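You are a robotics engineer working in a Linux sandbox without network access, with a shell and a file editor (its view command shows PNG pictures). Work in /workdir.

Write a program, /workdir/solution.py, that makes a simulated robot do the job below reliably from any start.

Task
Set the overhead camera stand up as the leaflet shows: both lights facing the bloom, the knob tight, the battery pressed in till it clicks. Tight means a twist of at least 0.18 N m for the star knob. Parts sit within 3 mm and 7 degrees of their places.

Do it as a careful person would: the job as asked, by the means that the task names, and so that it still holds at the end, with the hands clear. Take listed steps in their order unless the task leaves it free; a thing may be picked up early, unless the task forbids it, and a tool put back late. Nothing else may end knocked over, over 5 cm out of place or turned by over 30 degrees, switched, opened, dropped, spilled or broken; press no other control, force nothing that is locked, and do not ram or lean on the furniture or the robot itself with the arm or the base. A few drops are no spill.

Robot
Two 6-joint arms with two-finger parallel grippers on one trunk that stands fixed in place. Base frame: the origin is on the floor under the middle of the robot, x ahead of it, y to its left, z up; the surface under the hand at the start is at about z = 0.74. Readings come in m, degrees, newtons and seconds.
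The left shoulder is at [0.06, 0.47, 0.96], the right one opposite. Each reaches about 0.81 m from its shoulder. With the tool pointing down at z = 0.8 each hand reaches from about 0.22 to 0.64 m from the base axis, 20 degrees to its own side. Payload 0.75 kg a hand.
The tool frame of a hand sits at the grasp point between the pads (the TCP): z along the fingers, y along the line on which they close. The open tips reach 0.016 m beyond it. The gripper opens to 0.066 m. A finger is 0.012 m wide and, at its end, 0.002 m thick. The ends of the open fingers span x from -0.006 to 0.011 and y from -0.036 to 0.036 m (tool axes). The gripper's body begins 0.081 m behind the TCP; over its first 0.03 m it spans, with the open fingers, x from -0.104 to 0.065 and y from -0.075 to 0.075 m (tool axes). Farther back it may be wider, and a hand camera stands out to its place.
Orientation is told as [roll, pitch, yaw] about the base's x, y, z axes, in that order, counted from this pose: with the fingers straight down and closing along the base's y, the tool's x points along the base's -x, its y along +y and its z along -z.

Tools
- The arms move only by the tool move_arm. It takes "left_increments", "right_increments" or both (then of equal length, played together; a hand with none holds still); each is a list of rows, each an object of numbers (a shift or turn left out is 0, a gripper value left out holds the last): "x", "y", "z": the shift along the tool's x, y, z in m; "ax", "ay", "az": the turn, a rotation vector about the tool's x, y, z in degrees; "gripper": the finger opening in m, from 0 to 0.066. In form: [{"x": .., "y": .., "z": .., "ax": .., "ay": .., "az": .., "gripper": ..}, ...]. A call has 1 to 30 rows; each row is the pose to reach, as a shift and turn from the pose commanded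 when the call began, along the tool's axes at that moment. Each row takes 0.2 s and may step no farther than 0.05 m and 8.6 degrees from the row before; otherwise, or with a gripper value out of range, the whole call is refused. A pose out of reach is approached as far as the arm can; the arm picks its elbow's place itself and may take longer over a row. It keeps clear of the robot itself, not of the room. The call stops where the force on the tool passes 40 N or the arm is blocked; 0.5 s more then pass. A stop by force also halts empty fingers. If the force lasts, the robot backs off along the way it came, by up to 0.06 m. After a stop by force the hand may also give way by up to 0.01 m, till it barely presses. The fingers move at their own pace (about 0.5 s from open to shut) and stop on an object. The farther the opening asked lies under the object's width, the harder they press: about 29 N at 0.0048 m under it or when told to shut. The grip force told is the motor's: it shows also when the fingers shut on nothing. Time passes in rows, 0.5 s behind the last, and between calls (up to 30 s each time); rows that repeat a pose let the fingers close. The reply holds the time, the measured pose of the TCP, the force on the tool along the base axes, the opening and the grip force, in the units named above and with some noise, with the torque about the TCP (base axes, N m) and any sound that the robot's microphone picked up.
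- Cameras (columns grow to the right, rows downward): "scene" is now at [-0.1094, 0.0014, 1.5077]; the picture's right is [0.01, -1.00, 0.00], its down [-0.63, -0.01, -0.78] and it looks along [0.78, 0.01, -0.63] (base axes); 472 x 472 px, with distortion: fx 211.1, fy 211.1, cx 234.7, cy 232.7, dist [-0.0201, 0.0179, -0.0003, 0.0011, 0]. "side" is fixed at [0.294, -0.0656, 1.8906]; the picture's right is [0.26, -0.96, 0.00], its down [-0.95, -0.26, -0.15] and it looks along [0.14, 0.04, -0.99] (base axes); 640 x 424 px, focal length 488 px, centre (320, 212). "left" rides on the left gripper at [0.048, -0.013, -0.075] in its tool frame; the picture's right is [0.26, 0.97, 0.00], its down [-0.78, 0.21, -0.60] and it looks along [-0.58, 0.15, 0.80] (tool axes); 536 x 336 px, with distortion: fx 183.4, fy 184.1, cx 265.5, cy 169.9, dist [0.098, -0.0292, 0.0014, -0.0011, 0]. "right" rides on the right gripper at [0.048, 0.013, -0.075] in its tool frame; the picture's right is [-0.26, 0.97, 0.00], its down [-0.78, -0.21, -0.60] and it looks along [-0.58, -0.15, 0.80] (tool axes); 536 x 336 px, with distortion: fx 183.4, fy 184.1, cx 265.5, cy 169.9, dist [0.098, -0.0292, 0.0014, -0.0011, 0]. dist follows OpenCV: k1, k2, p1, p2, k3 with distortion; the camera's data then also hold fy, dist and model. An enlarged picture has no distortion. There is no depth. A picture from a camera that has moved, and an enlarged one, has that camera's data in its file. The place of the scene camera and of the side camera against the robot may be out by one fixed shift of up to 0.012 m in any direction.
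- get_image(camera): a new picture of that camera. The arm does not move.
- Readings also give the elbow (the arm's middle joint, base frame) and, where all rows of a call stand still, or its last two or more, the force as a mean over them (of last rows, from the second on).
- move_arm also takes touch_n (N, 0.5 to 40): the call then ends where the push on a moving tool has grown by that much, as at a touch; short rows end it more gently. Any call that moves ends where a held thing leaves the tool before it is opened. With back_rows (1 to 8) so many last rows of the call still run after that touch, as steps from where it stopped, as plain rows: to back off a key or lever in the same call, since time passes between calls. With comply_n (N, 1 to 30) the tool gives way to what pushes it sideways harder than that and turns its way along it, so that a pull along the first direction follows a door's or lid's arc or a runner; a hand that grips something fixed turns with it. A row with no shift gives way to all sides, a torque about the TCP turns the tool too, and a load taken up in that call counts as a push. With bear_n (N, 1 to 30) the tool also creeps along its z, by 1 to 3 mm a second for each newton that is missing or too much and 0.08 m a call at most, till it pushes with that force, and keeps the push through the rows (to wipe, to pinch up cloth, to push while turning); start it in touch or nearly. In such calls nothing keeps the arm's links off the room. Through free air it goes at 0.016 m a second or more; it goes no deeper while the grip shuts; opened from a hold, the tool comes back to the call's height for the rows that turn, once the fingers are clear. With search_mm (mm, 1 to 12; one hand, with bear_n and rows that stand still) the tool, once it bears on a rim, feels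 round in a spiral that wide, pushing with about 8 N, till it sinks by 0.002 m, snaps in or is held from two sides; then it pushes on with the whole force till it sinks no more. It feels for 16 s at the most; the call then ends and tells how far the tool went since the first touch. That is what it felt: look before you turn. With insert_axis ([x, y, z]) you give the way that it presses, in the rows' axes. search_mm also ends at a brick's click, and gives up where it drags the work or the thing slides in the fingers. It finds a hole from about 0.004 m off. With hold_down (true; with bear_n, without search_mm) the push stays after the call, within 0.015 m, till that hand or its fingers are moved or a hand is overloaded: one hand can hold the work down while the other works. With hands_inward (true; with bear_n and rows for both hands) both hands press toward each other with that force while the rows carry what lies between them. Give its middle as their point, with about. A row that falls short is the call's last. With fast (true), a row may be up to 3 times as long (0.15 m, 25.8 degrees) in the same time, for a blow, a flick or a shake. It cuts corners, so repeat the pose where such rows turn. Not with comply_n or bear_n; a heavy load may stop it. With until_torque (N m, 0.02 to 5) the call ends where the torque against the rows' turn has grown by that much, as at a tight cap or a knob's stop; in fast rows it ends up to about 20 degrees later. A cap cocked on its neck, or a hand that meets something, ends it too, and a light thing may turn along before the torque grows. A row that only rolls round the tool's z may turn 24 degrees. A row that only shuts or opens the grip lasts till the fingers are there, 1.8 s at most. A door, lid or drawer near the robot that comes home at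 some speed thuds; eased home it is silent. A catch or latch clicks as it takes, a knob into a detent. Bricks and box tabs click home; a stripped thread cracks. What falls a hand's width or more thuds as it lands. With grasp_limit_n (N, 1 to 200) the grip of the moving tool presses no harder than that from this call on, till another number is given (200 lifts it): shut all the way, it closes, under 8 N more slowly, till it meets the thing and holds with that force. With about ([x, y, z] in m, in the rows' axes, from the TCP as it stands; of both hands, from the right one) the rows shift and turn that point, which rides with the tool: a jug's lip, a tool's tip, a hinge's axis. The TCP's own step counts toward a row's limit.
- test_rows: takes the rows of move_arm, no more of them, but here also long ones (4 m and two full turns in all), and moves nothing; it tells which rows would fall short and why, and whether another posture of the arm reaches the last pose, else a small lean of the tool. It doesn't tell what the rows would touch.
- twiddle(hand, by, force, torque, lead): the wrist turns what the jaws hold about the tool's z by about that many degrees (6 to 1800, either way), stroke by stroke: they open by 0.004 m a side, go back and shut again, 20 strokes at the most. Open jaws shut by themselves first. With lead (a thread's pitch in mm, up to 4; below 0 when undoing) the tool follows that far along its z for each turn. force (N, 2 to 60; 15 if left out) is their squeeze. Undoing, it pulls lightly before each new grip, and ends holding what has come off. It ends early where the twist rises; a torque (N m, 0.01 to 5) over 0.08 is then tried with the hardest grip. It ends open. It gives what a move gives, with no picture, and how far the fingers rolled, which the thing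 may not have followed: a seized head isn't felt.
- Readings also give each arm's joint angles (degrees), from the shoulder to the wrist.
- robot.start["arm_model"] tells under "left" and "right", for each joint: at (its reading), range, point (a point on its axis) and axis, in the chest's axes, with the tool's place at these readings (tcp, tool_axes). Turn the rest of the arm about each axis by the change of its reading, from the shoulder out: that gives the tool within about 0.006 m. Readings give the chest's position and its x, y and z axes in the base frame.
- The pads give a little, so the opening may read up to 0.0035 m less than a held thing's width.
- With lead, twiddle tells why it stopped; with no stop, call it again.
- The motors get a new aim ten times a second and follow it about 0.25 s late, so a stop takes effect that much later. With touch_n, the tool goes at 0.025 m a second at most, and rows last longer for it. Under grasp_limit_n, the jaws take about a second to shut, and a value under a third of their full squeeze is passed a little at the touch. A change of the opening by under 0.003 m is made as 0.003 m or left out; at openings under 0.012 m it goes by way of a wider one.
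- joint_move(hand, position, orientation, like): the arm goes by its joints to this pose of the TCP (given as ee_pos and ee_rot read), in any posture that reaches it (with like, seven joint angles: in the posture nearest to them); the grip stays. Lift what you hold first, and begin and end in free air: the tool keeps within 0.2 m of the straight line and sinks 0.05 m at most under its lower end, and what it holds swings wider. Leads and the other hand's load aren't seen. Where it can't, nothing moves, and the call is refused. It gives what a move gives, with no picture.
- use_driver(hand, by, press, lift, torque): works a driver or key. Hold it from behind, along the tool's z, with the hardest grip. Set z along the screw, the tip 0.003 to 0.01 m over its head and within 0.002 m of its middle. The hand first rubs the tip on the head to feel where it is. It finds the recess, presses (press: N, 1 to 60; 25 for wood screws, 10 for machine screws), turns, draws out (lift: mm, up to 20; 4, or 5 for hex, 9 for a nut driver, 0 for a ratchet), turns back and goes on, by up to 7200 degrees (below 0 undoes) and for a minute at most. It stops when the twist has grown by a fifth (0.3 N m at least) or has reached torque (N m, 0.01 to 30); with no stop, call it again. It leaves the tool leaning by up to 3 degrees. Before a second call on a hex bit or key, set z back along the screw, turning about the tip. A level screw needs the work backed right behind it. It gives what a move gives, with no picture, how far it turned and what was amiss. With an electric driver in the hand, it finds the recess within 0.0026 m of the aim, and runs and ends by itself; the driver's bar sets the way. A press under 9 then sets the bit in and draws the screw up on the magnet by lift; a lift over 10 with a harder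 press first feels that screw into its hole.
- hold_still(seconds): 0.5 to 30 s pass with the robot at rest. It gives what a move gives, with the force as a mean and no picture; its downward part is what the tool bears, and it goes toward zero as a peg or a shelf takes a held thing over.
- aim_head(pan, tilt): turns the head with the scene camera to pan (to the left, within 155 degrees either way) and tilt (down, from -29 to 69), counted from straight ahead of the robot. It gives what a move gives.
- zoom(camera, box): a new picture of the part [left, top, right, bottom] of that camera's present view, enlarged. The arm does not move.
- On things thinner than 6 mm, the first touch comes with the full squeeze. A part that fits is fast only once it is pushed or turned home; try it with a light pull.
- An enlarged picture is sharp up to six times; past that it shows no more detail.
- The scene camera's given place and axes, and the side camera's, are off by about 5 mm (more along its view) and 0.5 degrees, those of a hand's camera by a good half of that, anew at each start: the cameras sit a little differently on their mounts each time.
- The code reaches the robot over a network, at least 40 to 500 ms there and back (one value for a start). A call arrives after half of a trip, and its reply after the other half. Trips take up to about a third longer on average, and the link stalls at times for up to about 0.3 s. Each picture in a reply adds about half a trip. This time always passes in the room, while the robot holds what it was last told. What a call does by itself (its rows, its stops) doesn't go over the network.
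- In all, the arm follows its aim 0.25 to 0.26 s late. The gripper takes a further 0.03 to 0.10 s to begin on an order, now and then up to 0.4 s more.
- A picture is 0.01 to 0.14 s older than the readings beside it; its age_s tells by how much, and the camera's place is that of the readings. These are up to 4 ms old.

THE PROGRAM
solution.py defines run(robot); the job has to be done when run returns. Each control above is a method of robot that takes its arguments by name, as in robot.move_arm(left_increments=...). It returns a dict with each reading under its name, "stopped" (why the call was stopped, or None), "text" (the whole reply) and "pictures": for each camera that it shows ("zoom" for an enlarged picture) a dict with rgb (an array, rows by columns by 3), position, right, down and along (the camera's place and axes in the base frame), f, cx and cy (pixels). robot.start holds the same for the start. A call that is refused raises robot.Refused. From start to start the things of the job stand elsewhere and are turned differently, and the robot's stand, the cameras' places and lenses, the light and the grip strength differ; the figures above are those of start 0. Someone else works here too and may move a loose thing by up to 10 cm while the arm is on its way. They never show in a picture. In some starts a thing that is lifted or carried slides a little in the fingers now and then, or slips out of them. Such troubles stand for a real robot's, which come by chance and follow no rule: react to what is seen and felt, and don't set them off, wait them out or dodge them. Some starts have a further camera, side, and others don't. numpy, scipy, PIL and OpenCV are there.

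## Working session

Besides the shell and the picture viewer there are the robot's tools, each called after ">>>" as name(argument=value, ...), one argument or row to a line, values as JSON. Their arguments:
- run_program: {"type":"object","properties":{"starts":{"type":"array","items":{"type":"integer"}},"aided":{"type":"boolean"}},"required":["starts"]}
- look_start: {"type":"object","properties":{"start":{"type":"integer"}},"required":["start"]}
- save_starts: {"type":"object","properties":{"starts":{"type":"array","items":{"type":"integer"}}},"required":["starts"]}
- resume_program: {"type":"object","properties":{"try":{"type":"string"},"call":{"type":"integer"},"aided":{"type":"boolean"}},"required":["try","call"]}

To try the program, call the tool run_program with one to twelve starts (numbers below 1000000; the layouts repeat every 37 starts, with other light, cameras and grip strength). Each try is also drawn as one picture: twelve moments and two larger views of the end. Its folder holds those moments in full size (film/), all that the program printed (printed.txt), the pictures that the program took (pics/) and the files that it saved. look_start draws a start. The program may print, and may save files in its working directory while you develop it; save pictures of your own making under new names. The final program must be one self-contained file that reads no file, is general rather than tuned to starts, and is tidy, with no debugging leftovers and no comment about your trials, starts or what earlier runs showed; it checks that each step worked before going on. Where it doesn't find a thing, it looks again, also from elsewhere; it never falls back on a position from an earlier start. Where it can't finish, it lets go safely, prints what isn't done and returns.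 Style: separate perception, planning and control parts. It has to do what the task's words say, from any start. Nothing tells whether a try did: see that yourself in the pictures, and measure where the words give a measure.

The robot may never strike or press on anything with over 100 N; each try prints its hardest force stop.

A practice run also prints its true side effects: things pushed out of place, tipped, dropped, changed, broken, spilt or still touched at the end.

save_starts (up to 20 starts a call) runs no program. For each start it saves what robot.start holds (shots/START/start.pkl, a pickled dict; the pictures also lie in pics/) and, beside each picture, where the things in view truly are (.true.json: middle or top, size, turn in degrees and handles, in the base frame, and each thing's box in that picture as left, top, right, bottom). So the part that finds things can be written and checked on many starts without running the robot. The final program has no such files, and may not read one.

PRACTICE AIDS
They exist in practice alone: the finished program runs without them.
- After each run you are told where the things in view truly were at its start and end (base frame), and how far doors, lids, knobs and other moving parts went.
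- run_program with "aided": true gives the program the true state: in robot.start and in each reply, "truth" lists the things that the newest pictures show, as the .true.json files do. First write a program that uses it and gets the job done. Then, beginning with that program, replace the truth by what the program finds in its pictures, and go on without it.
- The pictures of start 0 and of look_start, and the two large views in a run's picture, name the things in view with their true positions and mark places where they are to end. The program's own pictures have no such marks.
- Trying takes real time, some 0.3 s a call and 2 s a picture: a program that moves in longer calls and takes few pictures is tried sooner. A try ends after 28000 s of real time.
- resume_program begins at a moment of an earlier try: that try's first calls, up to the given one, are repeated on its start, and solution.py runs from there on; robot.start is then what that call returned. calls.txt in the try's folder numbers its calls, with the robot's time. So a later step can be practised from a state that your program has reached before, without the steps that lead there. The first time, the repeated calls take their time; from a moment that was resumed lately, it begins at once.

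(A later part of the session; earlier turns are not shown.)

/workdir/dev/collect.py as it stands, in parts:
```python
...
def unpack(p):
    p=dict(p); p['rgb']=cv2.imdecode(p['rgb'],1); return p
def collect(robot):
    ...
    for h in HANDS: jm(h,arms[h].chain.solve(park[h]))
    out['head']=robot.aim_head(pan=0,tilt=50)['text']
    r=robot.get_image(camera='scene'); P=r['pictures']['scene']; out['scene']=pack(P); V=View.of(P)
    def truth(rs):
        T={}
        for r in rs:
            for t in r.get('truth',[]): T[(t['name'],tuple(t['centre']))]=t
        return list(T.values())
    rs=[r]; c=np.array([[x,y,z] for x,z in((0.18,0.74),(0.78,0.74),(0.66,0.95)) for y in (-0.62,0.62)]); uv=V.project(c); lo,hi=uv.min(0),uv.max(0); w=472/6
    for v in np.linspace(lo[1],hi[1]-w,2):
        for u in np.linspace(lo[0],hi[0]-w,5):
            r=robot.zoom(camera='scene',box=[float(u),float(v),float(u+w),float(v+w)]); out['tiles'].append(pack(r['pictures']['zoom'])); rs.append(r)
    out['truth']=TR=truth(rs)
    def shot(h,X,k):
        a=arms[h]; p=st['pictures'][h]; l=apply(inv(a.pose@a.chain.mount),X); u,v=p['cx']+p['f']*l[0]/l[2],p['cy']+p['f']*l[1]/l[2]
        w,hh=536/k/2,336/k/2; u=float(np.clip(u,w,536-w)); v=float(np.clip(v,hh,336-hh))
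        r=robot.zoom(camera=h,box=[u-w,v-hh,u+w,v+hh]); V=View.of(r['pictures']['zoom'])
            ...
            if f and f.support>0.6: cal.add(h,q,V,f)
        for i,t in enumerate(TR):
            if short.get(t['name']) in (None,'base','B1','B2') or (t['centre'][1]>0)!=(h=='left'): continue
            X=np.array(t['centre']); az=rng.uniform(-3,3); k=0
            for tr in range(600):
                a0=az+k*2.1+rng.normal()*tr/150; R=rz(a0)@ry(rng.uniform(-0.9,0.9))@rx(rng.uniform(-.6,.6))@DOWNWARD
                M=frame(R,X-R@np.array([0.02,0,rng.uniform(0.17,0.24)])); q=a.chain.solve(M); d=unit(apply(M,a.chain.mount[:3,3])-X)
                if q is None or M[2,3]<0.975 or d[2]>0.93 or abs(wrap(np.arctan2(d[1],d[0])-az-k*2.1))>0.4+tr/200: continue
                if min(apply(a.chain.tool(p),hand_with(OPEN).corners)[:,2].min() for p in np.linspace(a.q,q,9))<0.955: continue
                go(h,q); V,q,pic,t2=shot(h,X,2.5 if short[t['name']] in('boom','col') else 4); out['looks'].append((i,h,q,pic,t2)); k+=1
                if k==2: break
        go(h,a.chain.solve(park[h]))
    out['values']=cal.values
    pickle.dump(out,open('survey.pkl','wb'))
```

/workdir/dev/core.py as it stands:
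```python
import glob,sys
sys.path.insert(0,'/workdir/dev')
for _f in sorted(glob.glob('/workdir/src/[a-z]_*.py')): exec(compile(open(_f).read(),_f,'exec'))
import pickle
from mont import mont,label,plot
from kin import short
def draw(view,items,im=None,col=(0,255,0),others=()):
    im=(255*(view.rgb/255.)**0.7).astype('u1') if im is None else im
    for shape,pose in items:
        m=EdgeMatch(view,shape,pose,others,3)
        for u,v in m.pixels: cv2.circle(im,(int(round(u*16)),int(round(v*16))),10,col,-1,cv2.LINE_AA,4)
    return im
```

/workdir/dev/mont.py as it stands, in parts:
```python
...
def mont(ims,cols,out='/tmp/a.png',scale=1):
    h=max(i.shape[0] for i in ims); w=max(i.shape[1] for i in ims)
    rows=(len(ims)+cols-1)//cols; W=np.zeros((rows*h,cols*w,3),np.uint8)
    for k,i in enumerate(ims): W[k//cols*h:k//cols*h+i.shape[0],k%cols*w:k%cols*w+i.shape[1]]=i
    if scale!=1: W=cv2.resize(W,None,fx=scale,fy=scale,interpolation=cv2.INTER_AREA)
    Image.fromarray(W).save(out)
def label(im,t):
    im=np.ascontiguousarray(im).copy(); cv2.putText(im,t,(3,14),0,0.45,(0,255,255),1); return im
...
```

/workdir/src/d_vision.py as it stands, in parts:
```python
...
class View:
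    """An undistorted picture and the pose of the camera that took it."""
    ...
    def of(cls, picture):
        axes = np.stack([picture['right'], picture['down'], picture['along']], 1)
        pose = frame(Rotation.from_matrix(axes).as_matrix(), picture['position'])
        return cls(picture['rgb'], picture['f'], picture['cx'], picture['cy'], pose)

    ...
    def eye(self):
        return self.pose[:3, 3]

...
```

```bash
cd /workdir && cat > dev/data.py <<'E'
from core import *
from collect import unpack
def load(s):
    f=sorted(glob.glob(f'/workdir/runs/*_start{s}/survey.pkl'))[-1]; D=pickle.load(open(f,'rb'))
    D['start']['pictures']={k:unpack(p) for k,p in D['pics'].items()}
    D['tiles']=[unpack(p) for p in D['tiles']]
    return D
def starts(): return sorted({int(f.split('_start')[1].split('/')[0]) for f in glob.glob('/workdir/runs/*/survey.pkl')})
E
cat >> src/d_vision.py <<'E'


def mosaic(tiles):
    """One view out of enlargements that were taken from the same place."""
    f = tiles[0].f
    corners = np.array([(corner - tile.centre) * f / tile.f for tile in tiles for corner in (0, tile.size - 1)])
    centre, size = -corners.min(0), np.ptp(corners, axis=0).astype(int)
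    total = np.zeros((size[1], size[0], 4), np.float32)
    for tile in tiles:
        scale = f / tile.f
        weight = np.outer(*(np.bartlett(n + 2)[1:-1] ** 2 for n in tile.size[::-1]))[..., None]
        layers = np.dstack([tile.rgb * weight, weight]).astype(np.float32)
        total += cv2.warpAffine(layers, np.c_[scale * np.eye(2), centre - scale * tile.centre], tuple(size.tolist()))
    rgb = total[..., :3] / np.maximum(total[..., 3:], 1e-20)
    return View(rgb.round().astype(np.uint8), f, *(centre + 0.5), tiles[0].pose)
E
python3 - <<'E'
import sys; sys.path.insert(0,'dev')
from data import *
ims=[]
for s in (8,10):
    D=load(s); print([(t['f'],t['cx'],t['cy'],t['rgb'].shape,round(t['rgb'].mean())) for t in D['tiles']][:4]); V=mosaic([View.of(t) for t in D['tiles']]); ims.append(V.rgb); print(V.size,len(D['looks']))
mont(ims,1,scale=0.8)
E
```

```text
[(1050.9, 859.1, 294.3, (472, 472, 3), 111), (1055.1, 550.4, 294.6, (472, 472, 3), 127), (1060.5, 239.7, 295.1, (472, 472, 3), 124), (1059.4, -71.7, 294.8, (472, 472, 3), 134)]
[1706  639] 15
[(1136.4, 929.1, 317.3, (472, 472, 3), 104), (1139.9, 585.2, 317.5, (472, 472, 3), 122), (1145.7, 240.0, 317.9, (472, 472, 3), 112), (1144.5, -105.7, 317.6, (472, 472, 3), 125)]
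[1844  691] 11
```

View /tmp/a.png

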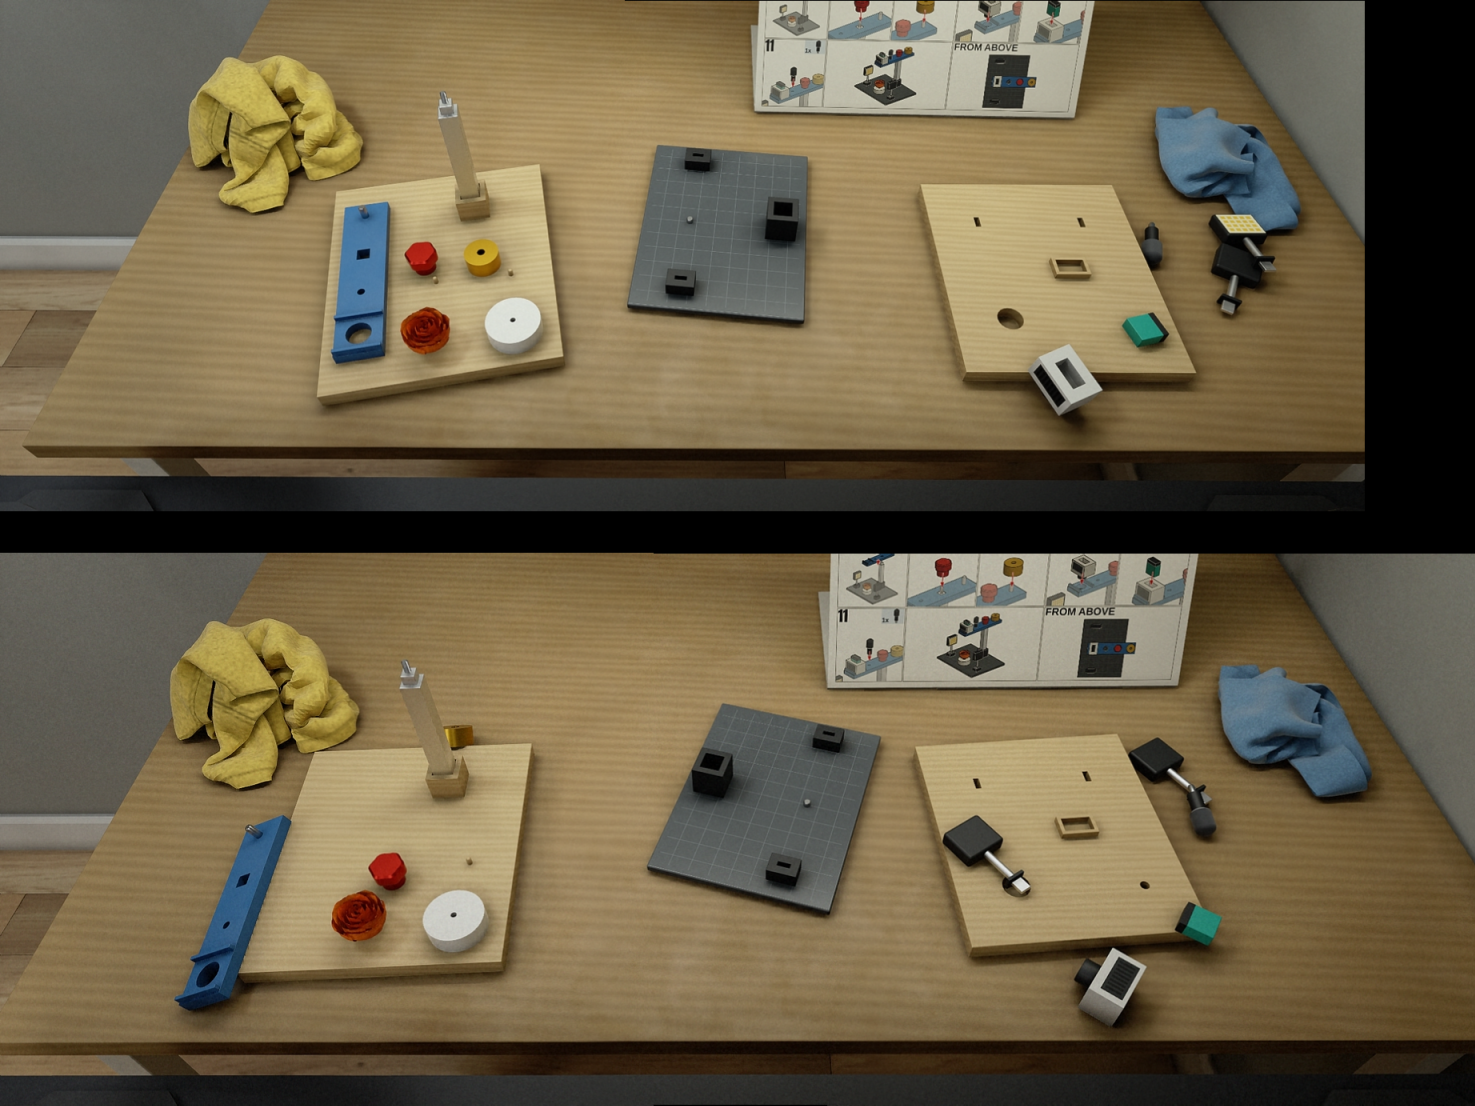

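```bash
cd /workdir && python3 - <<'E'
import sys; sys.path.insert(0,'dev')
from data import *
D=load(8); mont([label(unpack(p)['rgb'],short[D['truth'][i]['name']]) for i,h,q,p,t in D['looks']],4,scale=0.65)
np.set_printoptions(precision=2,suppress=True,linewidth=200)
print(D['head'][:50]); 
for h,k,q0,aim,q in D['lags'][:14]: print(h,k,np.sign(q-q0),(q-aim)/DEG)
print([short.get(t['name']) for t in D['truth']]); print([short[D['truth'][l[0]]['name']] for l in D['looks']])
E
```

```text
t: 5.3
left_ee_pos: [0.2546, 0.5514, 1.1457]
left_
left jm [ 1. -1.  1. -1.  1.  1.] [-0.14  1.34 -0.24 -0.06 -0.2  -0.26]
right jm [-1. -1.  1.  1.  1. -1.] [ 0.34  1.29 -0.22 -0.04 -0.16  0.22]
left g [-1.  1. -1. -1. -1.  1.] [ 0.13  0.24  0.77  0.01  0.21 -0.05]
left g [ 1. -1.  1. -1. -1. -1.] [-0.13  2.71 -0.06  0.32  0.32 -0.13]
left g [-1. -1.  1.  1. -1. -1.] [ 0.09  2.62  0.25 -0.02  0.04  0.13]
left g [ 1.  1. -1. -1.  1.  1.] [-0.1   0.4   0.55  0.22 -0.01 -0.35]
left g [-1. -1. -1.  1.  1.  1.] [ 0.14  2.9   0.64 -0.08  0.2  -0.15]
left g [-1.  1. -1.  1.  1. -1.] [ 0.2   0.95 -0.47 -0.29  0.58  0.5 ]
left g [ 1. -1.  1. -1. -1.  1.] [-0.12  2.92  0.08  0.06  0.28 -0.18]
left g [ 1. -1.  1. -1.  1. -1.] [-0.07  2.59  0.2   0.16 -0.18 -0.03]
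left g [ 1. -1.  1. -1. -1.  1.] [-0.21  2.06 -0.09  0.39  0.08 -0.59]
left g [-1. -1.  1.  1.  1. -1.] [ 0.12  1.85 -0.11 -0.15 -0.15 -0.07]
left g [ 1.  1. -1. -1.  1. -1.] [-0.25  0.13  0.66  0.18 -0.09  0.12]
left g [ 1.  1. -1. -1.  1. -1.] [-0.06  0.4   0.58  0.33  0.08  0.41]
['base', 'plinth', 'bloom', 'light', 'light', 'col', 'boom', 'cw', 'cam', 'mic', 'knob', 'bat']
['plinth', 'plinth', 'bloom', 'bloom', 'col', 'col', 'boom', 'boom', 'cw', 'cw', 'knob', 'knob', 'light', 'light', 'cam']
```

View /tmp/a.png

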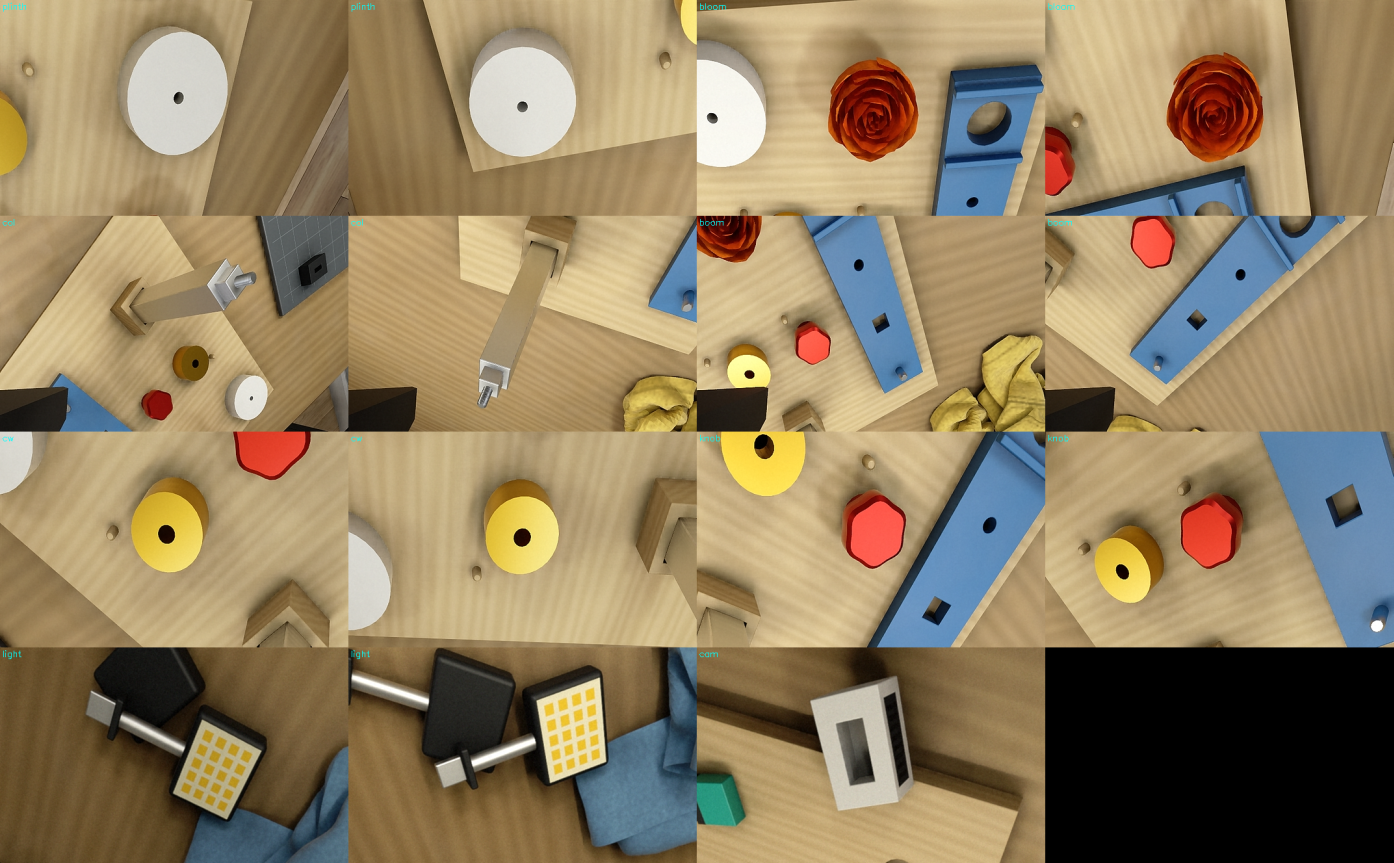

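```bash
cd /workdir && sed -i 's/np.linspace(a.q,q,9))<0.955/np.linspace(a.q,q,9)[1:])<0.945/; s/for y in (-0.62,0.62)/for y in (-0.68,0.66)/' dev/collect.py && echo ok
```

```text
ok
```

>>> run_program(
  starts=[4,11,12,18,20,23,24,27,29,31,22,34],
  aided=true,
)

```text
start 4: the program ran to its end; ended at 234 s after 91 calls; force stops 0; side effects: none; picture: runs/017_start4/film.png
truly, at the start (base frame, m): camera stand base middle [0.529, -0.015, 0.762], turned -86.0 degrees; turntable plinth middle [0.361, 0.267, 0.768], turned -87.0 degrees; sample bloom middle [0.357, 0.352, 0.769], turned -87.0 degrees; mini panel light middle [0.531, -0.245, 0.791], turned -84.0 degrees; mini panel light middle [0.543, -0.364, 0.791], turned -84.0 degrees; square column middle [0.539, 0.311, 0.845], turned -87.0 degrees; boom arm middle [0.451, 0.427, 0.772], turned -87.0 degrees; counterweight middle [0.426, 0.289, 0.768], turned 16.0 degrees; cube camera middle [0.41, -0.483, 0.763], turned -88.0 degrees; microphone middle [0.551, -0.494, 0.75], turned 46.0 degrees; star knob middle [0.676, 0.247, 0.753], turned 167.0 degrees; camera battery middle [0.454, -0.421, 0.765], turned 31.0 degrees; camera gear board middle [0.468, -0.312, 0.753], turned -84.0 degrees; stand parts board middle [0.457, 0.347, 0.764], turned -87.0 degrees; camera stand leaflet middle [0.772, -0.32, 0.873], turned -95.0 degrees
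truly, at the end (base frame, m): camera stand base middle [0.529, -0.015, 0.762], turned -86.0 degrees; turntable plinth middle [0.361, 0.267, 0.768], turned -87.0 degrees; sample bloom middle [0.357, 0.352, 0.769], turned -87.0 degrees; mini panel light middle [0.531, -0.245, 0.791], turned -84.0 degrees; mini panel light middle [0.543, -0.364, 0.791], turned -84.0 degrees; square column middle [0.539, 0.311, 0.845], turned -87.0 degrees; boom arm middle [0.451, 0.427, 0.772], turned -87.0 degrees; counterweight middle [0.426, 0.289, 0.768], turned 16.0 degrees; cube camera middle [0.41, -0.483, 0.763], turned -88.0 degrees; microphone middle [0.551, -0.494, 0.75], turned 46.0 degrees; star knob middle [0.676, 0.247, 0.753], turned 167.0 degrees; camera battery middle [0.454, -0.421, 0.765], turned 31.0 degrees

start 11: the program ran to its end; ended at 236 s after 96 calls; force stops 0; side effects: none; picture: runs/017_start11/film.png
truly, at the start (base frame, m): camera stand base middle [0.461, 0.03, 0.762], turned -60.0 degrees; turntable plinth middle [0.305, 0.265, 0.768], turned -90.0 degrees; sample bloom middle [0.305, 0.35, 0.769], turned -90.0 degrees; mini panel light middle [0.494, -0.225, 0.791], turned -91.0 degrees; mini panel light middle [0.275, -0.101, 0.748], turned 164.0 degrees; square column middle [0.485, 0.3, 0.845], turned -90.0 degrees; boom arm middle [0.402, 0.42, 0.772], turned -90.0 degrees; counterweight middle [0.384, 0.489, 0.75], turned 15.0 degrees; cube camera middle [0.291, -0.427, 0.764], turned -118.0 degrees; microphone middle [0.531, -0.426, 0.77], turned -128.0 degrees; star knob middle [0.491, 0.236, 0.771], turned -94.0 degrees; camera battery middle [0.308, -0.228, 0.765], turned -108.0 degrees; stand parts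 board middle [0.405, 0.34, 0.764], turned -90.0 degrees; camera gear board middle [0.423, -0.284, 0.753], turned -91.0 degrees
truly, at the end (base frame, m): camera stand base middle [0.461, 0.03, 0.762], turned -60.0 degrees; turntable plinth middle [0.305, 0.265, 0.768], turned -90.0 degrees; sample bloom middle [0.305, 0.35, 0.769], turned -90.0 degrees; mini panel light middle [0.494, -0.225, 0.791], turned -91.0 degrees; mini panel light middle [0.275, -0.101, 0.748], turned 164.0 degrees; square column middle [0.485, 0.3, 0.845], turned -90.0 degrees; boom arm middle [0.402, 0.42, 0.772], turned -90.0 degrees; counterweight middle [0.384, 0.489, 0.75], turned 15.0 degrees; cube camera middle [0.291, -0.427, 0.764], turned -118.0 degrees; microphone middle [0.531, -0.426, 0.77], turned -128.0 degrees; star knob middle [0.491, 0.236, 0.771], turned -94.0 degrees; camera battery middle [0.308, -0.228, 0.765], turned -108.0 degrees

start 12: the program ran to its end; ended at 236 s after 95 calls; force stops 0; side effects: none; picture: runs/017_start12/film.png
truly, at the start (base frame, m): camera stand base middle [0.476, -0.019, 0.762], turned 100.0 degrees; turntable plinth middle [0.358, 0.239, 0.768], turned -81.0 degrees; sample bloom middle [0.345, 0.323, 0.769], turned -81.0 degrees; mini panel light middle [0.529, -0.564, 0.748], turned -56.0 degrees; mini panel light middle [0.559, -0.548, 0.757], turned 76.0 degrees; square column middle [0.53, 0.301, 0.845], turned -81.0 degrees; boom arm middle [0.388, 0.458, 0.768], turned -99.0 degrees; counterweight middle [0.418, 0.292, 0.768], turned 87.0 degrees; cube camera middle [0.313, -0.493, 0.763], turned 85.0 degrees; microphone middle [0.413, -0.5, 0.75], turned 142.0 degrees; star knob middle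 [0.559, 0.242, 0.771], turned 148.0 degrees; camera battery middle [0.346, -0.277, 0.765], turned -153.0 degrees; camera gear board middle [0.455, -0.35, 0.753], turned -90.0 degrees; stand parts board middle [0.445, 0.328, 0.764], turned -81.0 degrees; camera stand leaflet middle [0.782, -0.314, 0.873], turned -100.0 degrees
truly, at the end (base frame, m): camera stand base middle [0.476, -0.019, 0.762], turned 100.0 degrees; turntable plinth middle [0.358, 0.239, 0.768], turned -81.0 degrees; sample bloom middle [0.345, 0.323, 0.769], turned -81.0 degrees; mini panel light middle [0.529, -0.564, 0.748], turned -56.0 degrees; mini panel light middle [0.559, -0.548, 0.757], turned 76.0 degrees; square column middle [0.53, 0.301, 0.845], turned -81.0 degrees; boom arm middle [0.388, 0.458, 0.768], turned -99.0 degrees; counterweight middle [0.418, 0.292, 0.768], turned 87.0 degrees; cube camera middle [0.313, -0.493, 0.763], turned 85.0 degrees; microphone middle [0.413, -0.5, 0.75], turned 142.0 degrees; star knob middle [0.559, 0.242, 0.771], turned 148.0 degrees; camera battery middle [0.346, -0.277, 0.765], turned -153.0 degrees

start 18: the program ran to its end; ended at 226 s after 95 calls; force stops 0; side effects: none; picture: runs/017_start18/film.png
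truly, at the start (base frame, m): camera stand base middle [0.442, 0.006, 0.762], turned -102.0 degrees; turntable plinth middle [0.303, 0.228, 0.768], turned -88.0 degrees; sample bloom middle [0.3, 0.313, 0.769], turned -88.0 degrees; mini panel light middle [0.484, -0.452, 0.748], turned -151.0 degrees; mini panel light middle [0.217, -0.208, 0.787], turned -134.0 degrees; square column middle [0.482, 0.269, 0.845], turned -88.0 degrees; boom arm middle [0.395, 0.386, 0.772], turned -88.0 degrees; counterweight middle [0.378, 0.231, 0.768], turned -88.0 degrees; cube camera middle [0.37, -0.277, 0.767], turned -80.0 degrees; microphone middle [0.381, -0.402, 0.777], turned -80.0 degrees; star knob middle [0.403, 0.291, 0.771], turned -72.0 degrees; camera battery middle [0.333, -0.5, 0.747], turned -85.0 degrees; camera gear board middle [0.443, -0.321, 0.753], turned -80.0 degrees; stand parts board middle [0.4, 0.307, 0.764], turned -88.0 degrees
truly, at the end (base frame, m): camera stand base middle [0.442, 0.006, 0.762], turned -102.0 degrees; turntable plinth middle [0.303, 0.228, 0.768], turned -88.0 degrees; sample bloom middle [0.3, 0.313, 0.769], turned -88.0 degrees; mini panel light middle [0.484, -0.452, 0.748], turned -151.0 degrees; mini panel light middle [0.217, -0.208, 0.787], turned -134.0 degrees; square column middle [0.482, 0.269, 0.845], turned -88.0 degrees; boom arm middle [0.395, 0.386, 0.772], turned -88.0 degrees; counterweight middle [0.378, 0.231, 0.768], turned -88.0 degrees; cube camera middle [0.37, -0.277, 0.767], turned -80.0 degrees; microphone middle [0.381, -0.402, 0.777], turned -80.0 degrees; star knob middle [0.403, 0.291, 0.771], turned -72.0 degrees; camera battery middle [0.333, -0.5, 0.747], turned -85.0 degrees

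start 20: the program ran to its end; ended at 195 s after 87 calls; force stops 0; side effects: none; picture: runs/017_start20/film.png
truly, at the start (base frame, m): camera stand base middle [0.54, -0.001, 0.762], turned 34.0 degrees; turntable plinth middle [0.402, 0.28, 0.768], turned -95.0 degrees; sample bloom middle [0.409, 0.365, 0.769], turned -95.0 degrees; mini panel light middle [0.479, -0.409, 0.766], turned 88.0 degrees; mini panel light middle [0.395, -0.232, 0.772], turned 136.0 degrees; square column middle [0.584, 0.301, 0.845], turned -95.0 degrees; boom arm middle [0.477, 0.478, 0.77], turned -120.0 degrees; counterweight middle [0.674, 0.315, 0.757], turned -89.0 degrees; cube camera middle [0.565, -0.427, 0.765], turned -22.0 degrees; microphone middle [0.356, -0.335, 0.75], turned -176.0 degrees; star knob middle [0.498, 0.244, 0.771], turned -40.0 degrees; camera battery middle [0.45, -0.304, 0.765], turned -111.0 degrees; camera gear board middle [0.521, -0.296, 0.753], turned -91.0 degrees; stand parts board middle [0.508, 0.347, 0.764], turned -95.0 degrees
truly, at the end (base frame, m): camera stand base middle [0.54, -0.001, 0.762], turned 34.0 degrees; turntable plinth middle [0.402, 0.28, 0.768], turned -95.0 degrees; sample bloom middle [0.409, 0.365, 0.769], turned -95.0 degrees; mini panel light middle [0.479, -0.409, 0.766], turned 88.0 degrees; mini panel light middle [0.395, -0.232, 0.772], turned 136.0 degrees; square column middle [0.584, 0.301, 0.845], turned -95.0 degrees; boom arm middle [0.477, 0.478, 0.77], turned -120.0 degrees; counterweight middle [0.674, 0.315, 0.757], turned -89.0 degrees; cube camera middle [0.565, -0.427, 0.765], turned -22.0 degrees; microphone middle [0.356, -0.335, 0.75], turned -176.0 degrees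; star knob middle [0.498, 0.244, 0.771], turned -40.0 degrees; camera battery middle [0.45, -0.304, 0.765], turned -111.0 degrees

start 23: the program ran to its end; ended at 188 s after 87 calls; force stops 0; side effects: none; picture: runs/017_start23/film.png
truly, at the start (base frame, m): camera stand base middle [0.474, -0.018, 0.762], turned 15.0 degrees; turntable plinth middle [0.305, 0.215, 0.768], turned -90.0 degrees; sample bloom middle [0.305, 0.3, 0.769], turned -90.0 degrees; mini panel light middle [0.412, -0.489, 0.756], turned 90.0 degrees; mini panel light middle [0.563, -0.443, 0.748], turned -102.0 degrees; square column middle [0.485, 0.25, 0.845], turned -90.0 degrees; boom arm middle [0.464, 0.415, 0.771], turned -1.0 degrees; counterweight middle [0.406, 0.205, 0.768], turned -122.0 degrees; cube camera middle [0.334, -0.285, 0.767], turned -90.0 degrees; microphone middle [0.262, -0.509, 0.75], turned 178.0 degrees; star knob middle [0.318, 0.433, 0.755], turned -177.0 degrees; camera battery middle [0.406, -0.403, 0.765], turned 72.0 degrees; camera gear board middle [0.4, -0.339, 0.753], turned -90.0 degrees; stand parts board middle [0.405, 0.29, 0.764], turned -90.0 degrees; blue linen napkin middle [0.577, -0.61, 0.76], its own corners [[0.564, -0.612, 0.741], [0.505, -0.666, 0.741], [0.594, -0.642, 0.787], [0.693, -0.587, 0.741]], 16% lying open; camera stand leaflet middle [0.754, -0.333, 0.873], turned -96.0 degrees
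truly, at the end (base frame, m): camera stand base middle [0.474, -0.018, 0.762], turned 15.0 degrees; turntable plinth middle [0.305, 0.215, 0.768], turned -90.0 degrees; sample bloom middle [0.305, 0.3, 0.769], turned -90.0 degrees; mini panel light middle [0.412, -0.489, 0.756], turned 90.0 degrees; mini panel light middle [0.563, -0.443, 0.748], turned -102.0 degrees; square column middle [0.485, 0.25, 0.845], turned -90.0 degrees; boom arm middle [0.464, 0.415, 0.771], turned -1.0 degrees; counterweight middle [0.406, 0.205, 0.768], turned -122.0 degrees; cube camera middle [0.334, -0.285, 0.767], turned -90.0 degrees; microphone middle [0.262, -0.509, 0.75], turned 178.0 degrees; star knob middle [0.318, 0.433, 0.755], turned -177.0 degrees; camera battery middle [0.406, -0.403, 0.765], turned 72.0 degrees

start 24: the program ran to its end; ended at 259 s after 92 calls; force stops 0; side effects: none; picture: runs/017_start24/film.png
truly, at the start (base frame, m): camera stand base middle [0.471, 0.0, 0.762], turned 53.0 degrees; turntable plinth middle [0.305, 0.265, 0.768], turned -90.0 degrees; sample bloom middle [0.305, 0.35, 0.769], turned -90.0 degrees; mini panel light middle [0.289, -0.564, 0.787], turned 166.0 degrees; mini panel light middle [0.481, -0.466, 0.748], turned 6.0 degrees; square column middle [0.485, 0.3, 0.845], turned -90.0 degrees; boom arm middle [0.329, 0.458, 0.772], turned -64.0 degrees; counterweight middle [0.39, 0.311, 0.768], turned 137.0 degrees; cube camera middle [0.376, -0.47, 0.763], turned 92.0 degrees; microphone middle [0.33, -0.37, 0.777], turned -90.0 degrees; star knob middle [0.542, 0.253, 0.771], turned -80.0 degrees; camera battery middle [0.46, -0.334, 0.765], turned -3.0 degrees; camera gear board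 middle [0.405, -0.3, 0.753], turned -90.0 degrees; stand parts board middle [0.405, 0.34, 0.764], turned -90.0 degrees; camera stand leaflet middle [0.775, -0.216, 0.873], turned -89.0 degrees
truly, at the end (base frame, m): camera stand base middle [0.471, 0.0, 0.762], turned 53.0 degrees; turntable plinth middle [0.305, 0.265, 0.768], turned -90.0 degrees; sample bloom middle [0.305, 0.35, 0.769], turned -90.0 degrees; mini panel light middle [0.289, -0.564, 0.787], turned 166.0 degrees; mini panel light middle [0.481, -0.466, 0.748], turned 6.0 degrees; square column middle [0.485, 0.3, 0.845], turned -90.0 degrees; boom arm middle [0.329, 0.458, 0.772], turned -64.0 degrees; counterweight middle [0.39, 0.311, 0.768], turned 137.0 degrees; cube camera middle [0.376, -0.47, 0.763], turned 92.0 degrees; microphone middle [0.33, -0.37, 0.777], turned -90.0 degrees; star knob middle [0.542, 0.253, 0.771], turned -80.0 degrees; camera battery middle [0.46, -0.334, 0.765], turned -3.0 degrees

start 27: the program ran to its end; ended at 187 s after 87 calls; force stops 0; side effects: none; picture: runs/017_start27/film.png
truly, at the start (base frame, m): camera stand base middle [0.509, -0.011, 0.762], turned -76.0 degrees; turntable plinth middle [0.362, 0.273, 0.768], turned -86.0 degrees; sample bloom middle [0.357, 0.358, 0.769], turned -86.0 degrees; mini panel light middle [0.513, -0.471, 0.748], turned -57.0 degrees; mini panel light middle [0.406, -0.468, 0.748], turned 18.0 degrees; square column middle [0.539, 0.319, 0.845], turned -86.0 degrees; boom arm middle [0.449, 0.434, 0.772], turned -86.0 degrees; counterweight middle [0.62, 0.31, 0.757], turned -86.0 degrees; cube camera middle [0.281, -0.353, 0.758], turned 93.0 degrees; microphone middle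 [0.402, -0.434, 0.75], turned -82.0 degrees; star knob middle [0.454, 0.378, 0.771], turned 19.0 degrees; camera battery middle [0.472, -0.27, 0.765], turned 100.0 degrees; camera gear board middle [0.465, -0.291, 0.753], turned -89.0 degrees; camera stand leaflet middle [0.768, -0.258, 0.873], turned -83.0 degrees; blue linen napkin middle [0.627, -0.56, 0.76], its own corners [[0.614, -0.562, 0.741], [0.555, -0.616, 0.741], [0.644, -0.592, 0.787], [0.743, -0.537, 0.741]], 16% lying open; stand parts board middle [0.457, 0.354, 0.764], turned -86.0 degrees
truly, at the end (base frame, m): camera stand base middle [0.509, -0.011, 0.762], turned -76.0 degrees; turntable plinth middle [0.362, 0.273, 0.768], turned -86.0 degrees; sample bloom middle [0.357, 0.358, 0.769], turned -86.0 degrees; mini panel light middle [0.513, -0.471, 0.748], turned -57.0 degrees; mini panel light middle [0.406, -0.468, 0.748], turned 18.0 degrees; square column middle [0.539, 0.319, 0.845], turned -86.0 degrees; boom arm middle [0.449, 0.434, 0.772], turned -86.0 degrees; counterweight middle [0.62, 0.31, 0.757], turned -86.0 degrees; cube camera middle [0.281, -0.353, 0.758], turned 93.0 degrees; microphone middle [0.402, -0.434, 0.75], turned -82.0 degrees; star knob middle [0.454, 0.378, 0.771], turned 19.0 degrees; camera battery middle [0.472, -0.27, 0.765], turned 100.0 degrees

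start 29: the program ran to its end; ended at 163 s after 81 calls; force stops 0; side effects: none; picture: runs/017_start29/film.png
truly, at the start (base frame, m): camera stand base middle [0.464, -0.067, 0.762], turned 18.0 degrees; turntable plinth middle [0.305, 0.165, 0.768], turned -90.0 degrees; sample bloom middle [0.305, 0.25, 0.769], turned -90.0 degrees; mini panel light middle [0.475, -0.34, 0.791], turned -90.0 degrees; mini panel light middle [0.508, -0.624, 0.763], turned 142.0 degrees; square column middle [0.485, 0.2, 0.845], turned -90.0 degrees; boom arm middle [0.403, 0.32, 0.772], turned -90.0 degrees; counterweight middle [0.358, 0.389, 0.75], turned -152.0 degrees; cube camera middle [0.34, -0.345, 0.767], turned -90.0 degrees; microphone middle [0.411, -0.556, 0.751], turned -46.0 degrees; star knob middle [0.541, 0.164, 0.771], turned -174.0 degrees; camera battery middle [0.308, -0.566, 0.747], turned 1.0 degrees; camera gear board middle [0.405, -0.4, 0.753], turned -90.0 degrees; camera stand leaflet middle [0.761, -0.328, 0.873], turned -99.0 degrees; stand parts board middle [0.405, 0.24, 0.764], turned -90.0 degrees; blue linen napkin middle [0.577, -0.66, 0.76], its own corners [[0.561, -0.663, 0.741], [0.506, -0.72, 0.741], [0.592, -0.692, 0.786], [0.693, -0.637, 0.741]], 16% lying open
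truly, at the end (base frame, m): camera stand base middle [0.464, -0.067, 0.762], turned 18.0 degrees; turntable plinth middle [0.305, 0.165, 0.768], turned -90.0 degrees; sample bloom middle [0.305, 0.25, 0.769], turned -90.0 degrees; mini panel light middle [0.475, -0.34, 0.791], turned -90.0 degrees; mini panel light middle [0.508, -0.624, 0.763], turned 142.0 degrees; square column middle [0.485, 0.2, 0.845], turned -90.0 degrees; boom arm middle [0.403, 0.32, 0.772], turned -90.0 degrees; counterweight middle [0.358, 0.389, 0.75], turned -152.0 degrees; cube camera middle [0.34, -0.345, 0.767], turned -90.0 degrees; microphone middle [0.411, -0.556, 0.751], turned -46.0 degrees; star knob middle [0.541, 0.164, 0.771], turned -174.0 degrees; camera battery middle [0.308, -0.566, 0.747], turned 1.0 degrees; camera gear board middle [0.405, -0.4, 0.753], turned -90.0 degrees

start 31: the program ran to its end; ended at 226 s after 96 calls; force stops 0; side effects: none; picture: runs/017_start31/film.png
truly, at the start (base frame, m): camera stand base middle [0.518, -0.011, 0.762], turned 33.0 degrees; turntable plinth middle [0.352, 0.226, 0.768], turned -89.0 degrees; sample bloom middle [0.35, 0.311, 0.769], turned -89.0 degrees; mini panel light middle [0.348, -0.339, 0.781], turned 136.0 degrees; mini panel light middle [0.406, -0.269, 0.774], turned 32.0 degrees; square column middle [0.531, 0.264, 0.845], turned -89.0 degrees; boom arm middle [0.425, 0.387, 0.772], turned -93.0 degrees; counterweight middle [0.427, 0.227, 0.768], turned -89.0 degrees; cube camera middle [0.499, -0.465, 0.764], turned -70.0 degrees; microphone middle [0.351, -0.482, 0.751], turned -97.0 degrees; star knob middle [0.41, 0.304, 0.771], turned 10.0 degrees; camera battery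 middle [0.381, -0.283, 0.765], turned 132.0 degrees; camera gear board middle [0.462, -0.318, 0.753], turned -87.0 degrees; stand parts board middle [0.45, 0.302, 0.764], turned -89.0 degrees
truly, at the end (base frame, m): camera stand base middle [0.518, -0.011, 0.762], turned 33.0 degrees; turntable plinth middle [0.352, 0.226, 0.768], turned -89.0 degrees; sample bloom middle [0.35, 0.311, 0.769], turned -89.0 degrees; mini panel light middle [0.348, -0.339, 0.781], turned 136.0 degrees; mini panel light middle [0.406, -0.269, 0.774], turned 32.0 degrees; square column middle [0.531, 0.264, 0.845], turned -89.0 degrees; boom arm middle [0.425, 0.387, 0.772], turned -93.0 degrees; counterweight middle [0.427, 0.227, 0.768], turned -89.0 degrees; cube camera middle [0.499, -0.465, 0.764], turned -70.0 degrees; microphone middle [0.351, -0.482, 0.751], turned -97.0 degrees; star knob middle [0.41, 0.304, 0.771], turned 10.0 degrees; camera battery middle [0.381, -0.283, 0.765], turned 132.0 degrees

start 22: the program ran to its end; ended at 173 s after 84 calls; force stops 0; side effects: none; picture: runs/017_start22/film.png
truly, at the start (base frame, m): camera stand base middle [0.505, -0.02, 0.762], turned 3.0 degrees; turntable plinth middle [0.349, 0.22, 0.768], turned -96.0 degrees; sample bloom middle [0.358, 0.304, 0.769], turned -96.0 degrees; mini panel light middle [0.525, -0.29, 0.791], turned -90.0 degrees; mini panel light middle [0.523, -0.493, 0.748], turned -156.0 degrees; square column middle [0.532, 0.234, 0.845], turned -96.0 degrees; boom arm middle [0.439, 0.404, 0.772], turned 60.0 degrees; counterweight middle [0.599, 0.169, 0.759], turned -48.0 degrees; cube camera middle [0.424, -0.514, 0.763], turned -100.0 degrees; microphone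 middle [0.336, -0.49, 0.75], turned -102.0 degrees; star knob middle [0.418, 0.299, 0.771], turned 101.0 degrees; camera battery middle [0.279, -0.295, 0.747], turned 19.0 degrees; camera gear board middle [0.455, -0.35, 0.753], turned -90.0 degrees; stand parts board middle [0.457, 0.283, 0.764], turned -96.0 degrees
truly, at the end (base frame, m): camera stand base middle [0.505, -0.02, 0.762], turned 3.0 degrees; turntable plinth middle [0.349, 0.22, 0.768], turned -96.0 degrees; sample bloom middle [0.358, 0.304, 0.769], turned -96.0 degrees; mini panel light middle [0.525, -0.29, 0.791], turned -90.0 degrees; mini panel light middle [0.523, -0.493, 0.748], turned -156.0 degrees; square column middle [0.532, 0.234, 0.845], turned -96.0 degrees; boom arm middle [0.439, 0.404, 0.772], turned 60.0 degrees; counterweight middle [0.599, 0.169, 0.759], turned -48.0 degrees; cube camera middle [0.424, -0.514, 0.763], turned -100.0 degrees; microphone middle [0.336, -0.49, 0.75], turned -102.0 degrees; star knob middle [0.418, 0.299, 0.771], turned 101.0 degrees; camera battery middle [0.279, -0.295, 0.747], turned 19.0 degrees

start 34: the program ran to its end; ended at 212 s after 92 calls; force stops 0; side effects: none; picture: runs/017_start34/film.png
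truly, at the start (base frame, m): camera stand base middle [0.508, -0.004, 0.762], turned -18.0 degrees; turntable plinth middle [0.356, 0.218, 0.768], turned -82.0 degrees; sample bloom middle [0.345, 0.302, 0.769], turned -82.0 degrees; mini panel light middle [0.555, -0.248, 0.791], turned -87.0 degrees; mini panel light middle [0.292, -0.251, 0.748], turned -82.0 degrees; square column middle [0.53, 0.277, 0.845], turned -82.0 degrees; boom arm middle [0.432, 0.385, 0.772], turned -82.0 degrees; counterweight middle [0.418, 0.444, 0.75], turned -4.0 degrees; cube camera middle [0.331, -0.507, 0.763], turned -85.0 degrees; microphone middle [0.506, -0.476, 0.75], turned 95.0 degrees; star knob middle [0.462, 0.213, 0.771], turned -132.0 degrees; camera battery middle [0.585, -0.456, 0.754], turned -169.0 degrees; camera gear board middle [0.489, -0.311, 0.753], turned -87.0 degrees; stand parts board middle [0.446, 0.306, 0.764], turned -82.0 degrees; camera stand leaflet middle [0.777, -0.315, 0.873], turned -90.0 degrees
truly, at the end (base frame, m): camera stand base middle [0.508, -0.004, 0.762], turned -18.0 degrees; turntable plinth middle [0.356, 0.218, 0.768], turned -82.0 degrees; sample bloom middle [0.345, 0.302, 0.769], turned -82.0 degrees; mini panel light middle [0.555, -0.248, 0.791], turned -87.0 degrees; mini panel light middle [0.292, -0.251, 0.748], turned -82.0 degrees; square column middle [0.53, 0.277, 0.845], turned -82.0 degrees; boom arm middle [0.432, 0.385, 0.772], turned -82.0 degrees; counterweight middle [0.418, 0.444, 0.75], turned -4.0 degrees; cube camera middle [0.331, -0.507, 0.763], turned -85.0 degrees; microphone middle [0.506, -0.476, 0.75], turned 95.0 degrees; star knob middle [0.462, 0.213, 0.771], turned -132.0 degrees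; camera battery middle [0.585, -0.456, 0.754], turned -169.0 degrees
```

```bash
cd /workdir
python3 - <<'E'
import sys; sys.path.insert(0,'dev')
from data import *
ims=[]
for s in starts():
    if s in (8,10): continue
    D=load(s); V=mosaic([View.of(t) for t in D['tiles']]); ims.append(label(cv2.resize(V.rgb,(800,290),interpolation=cv2.INTER_AREA),str(s)))
mont(ims,2)
E
```

```text
(no output)
```

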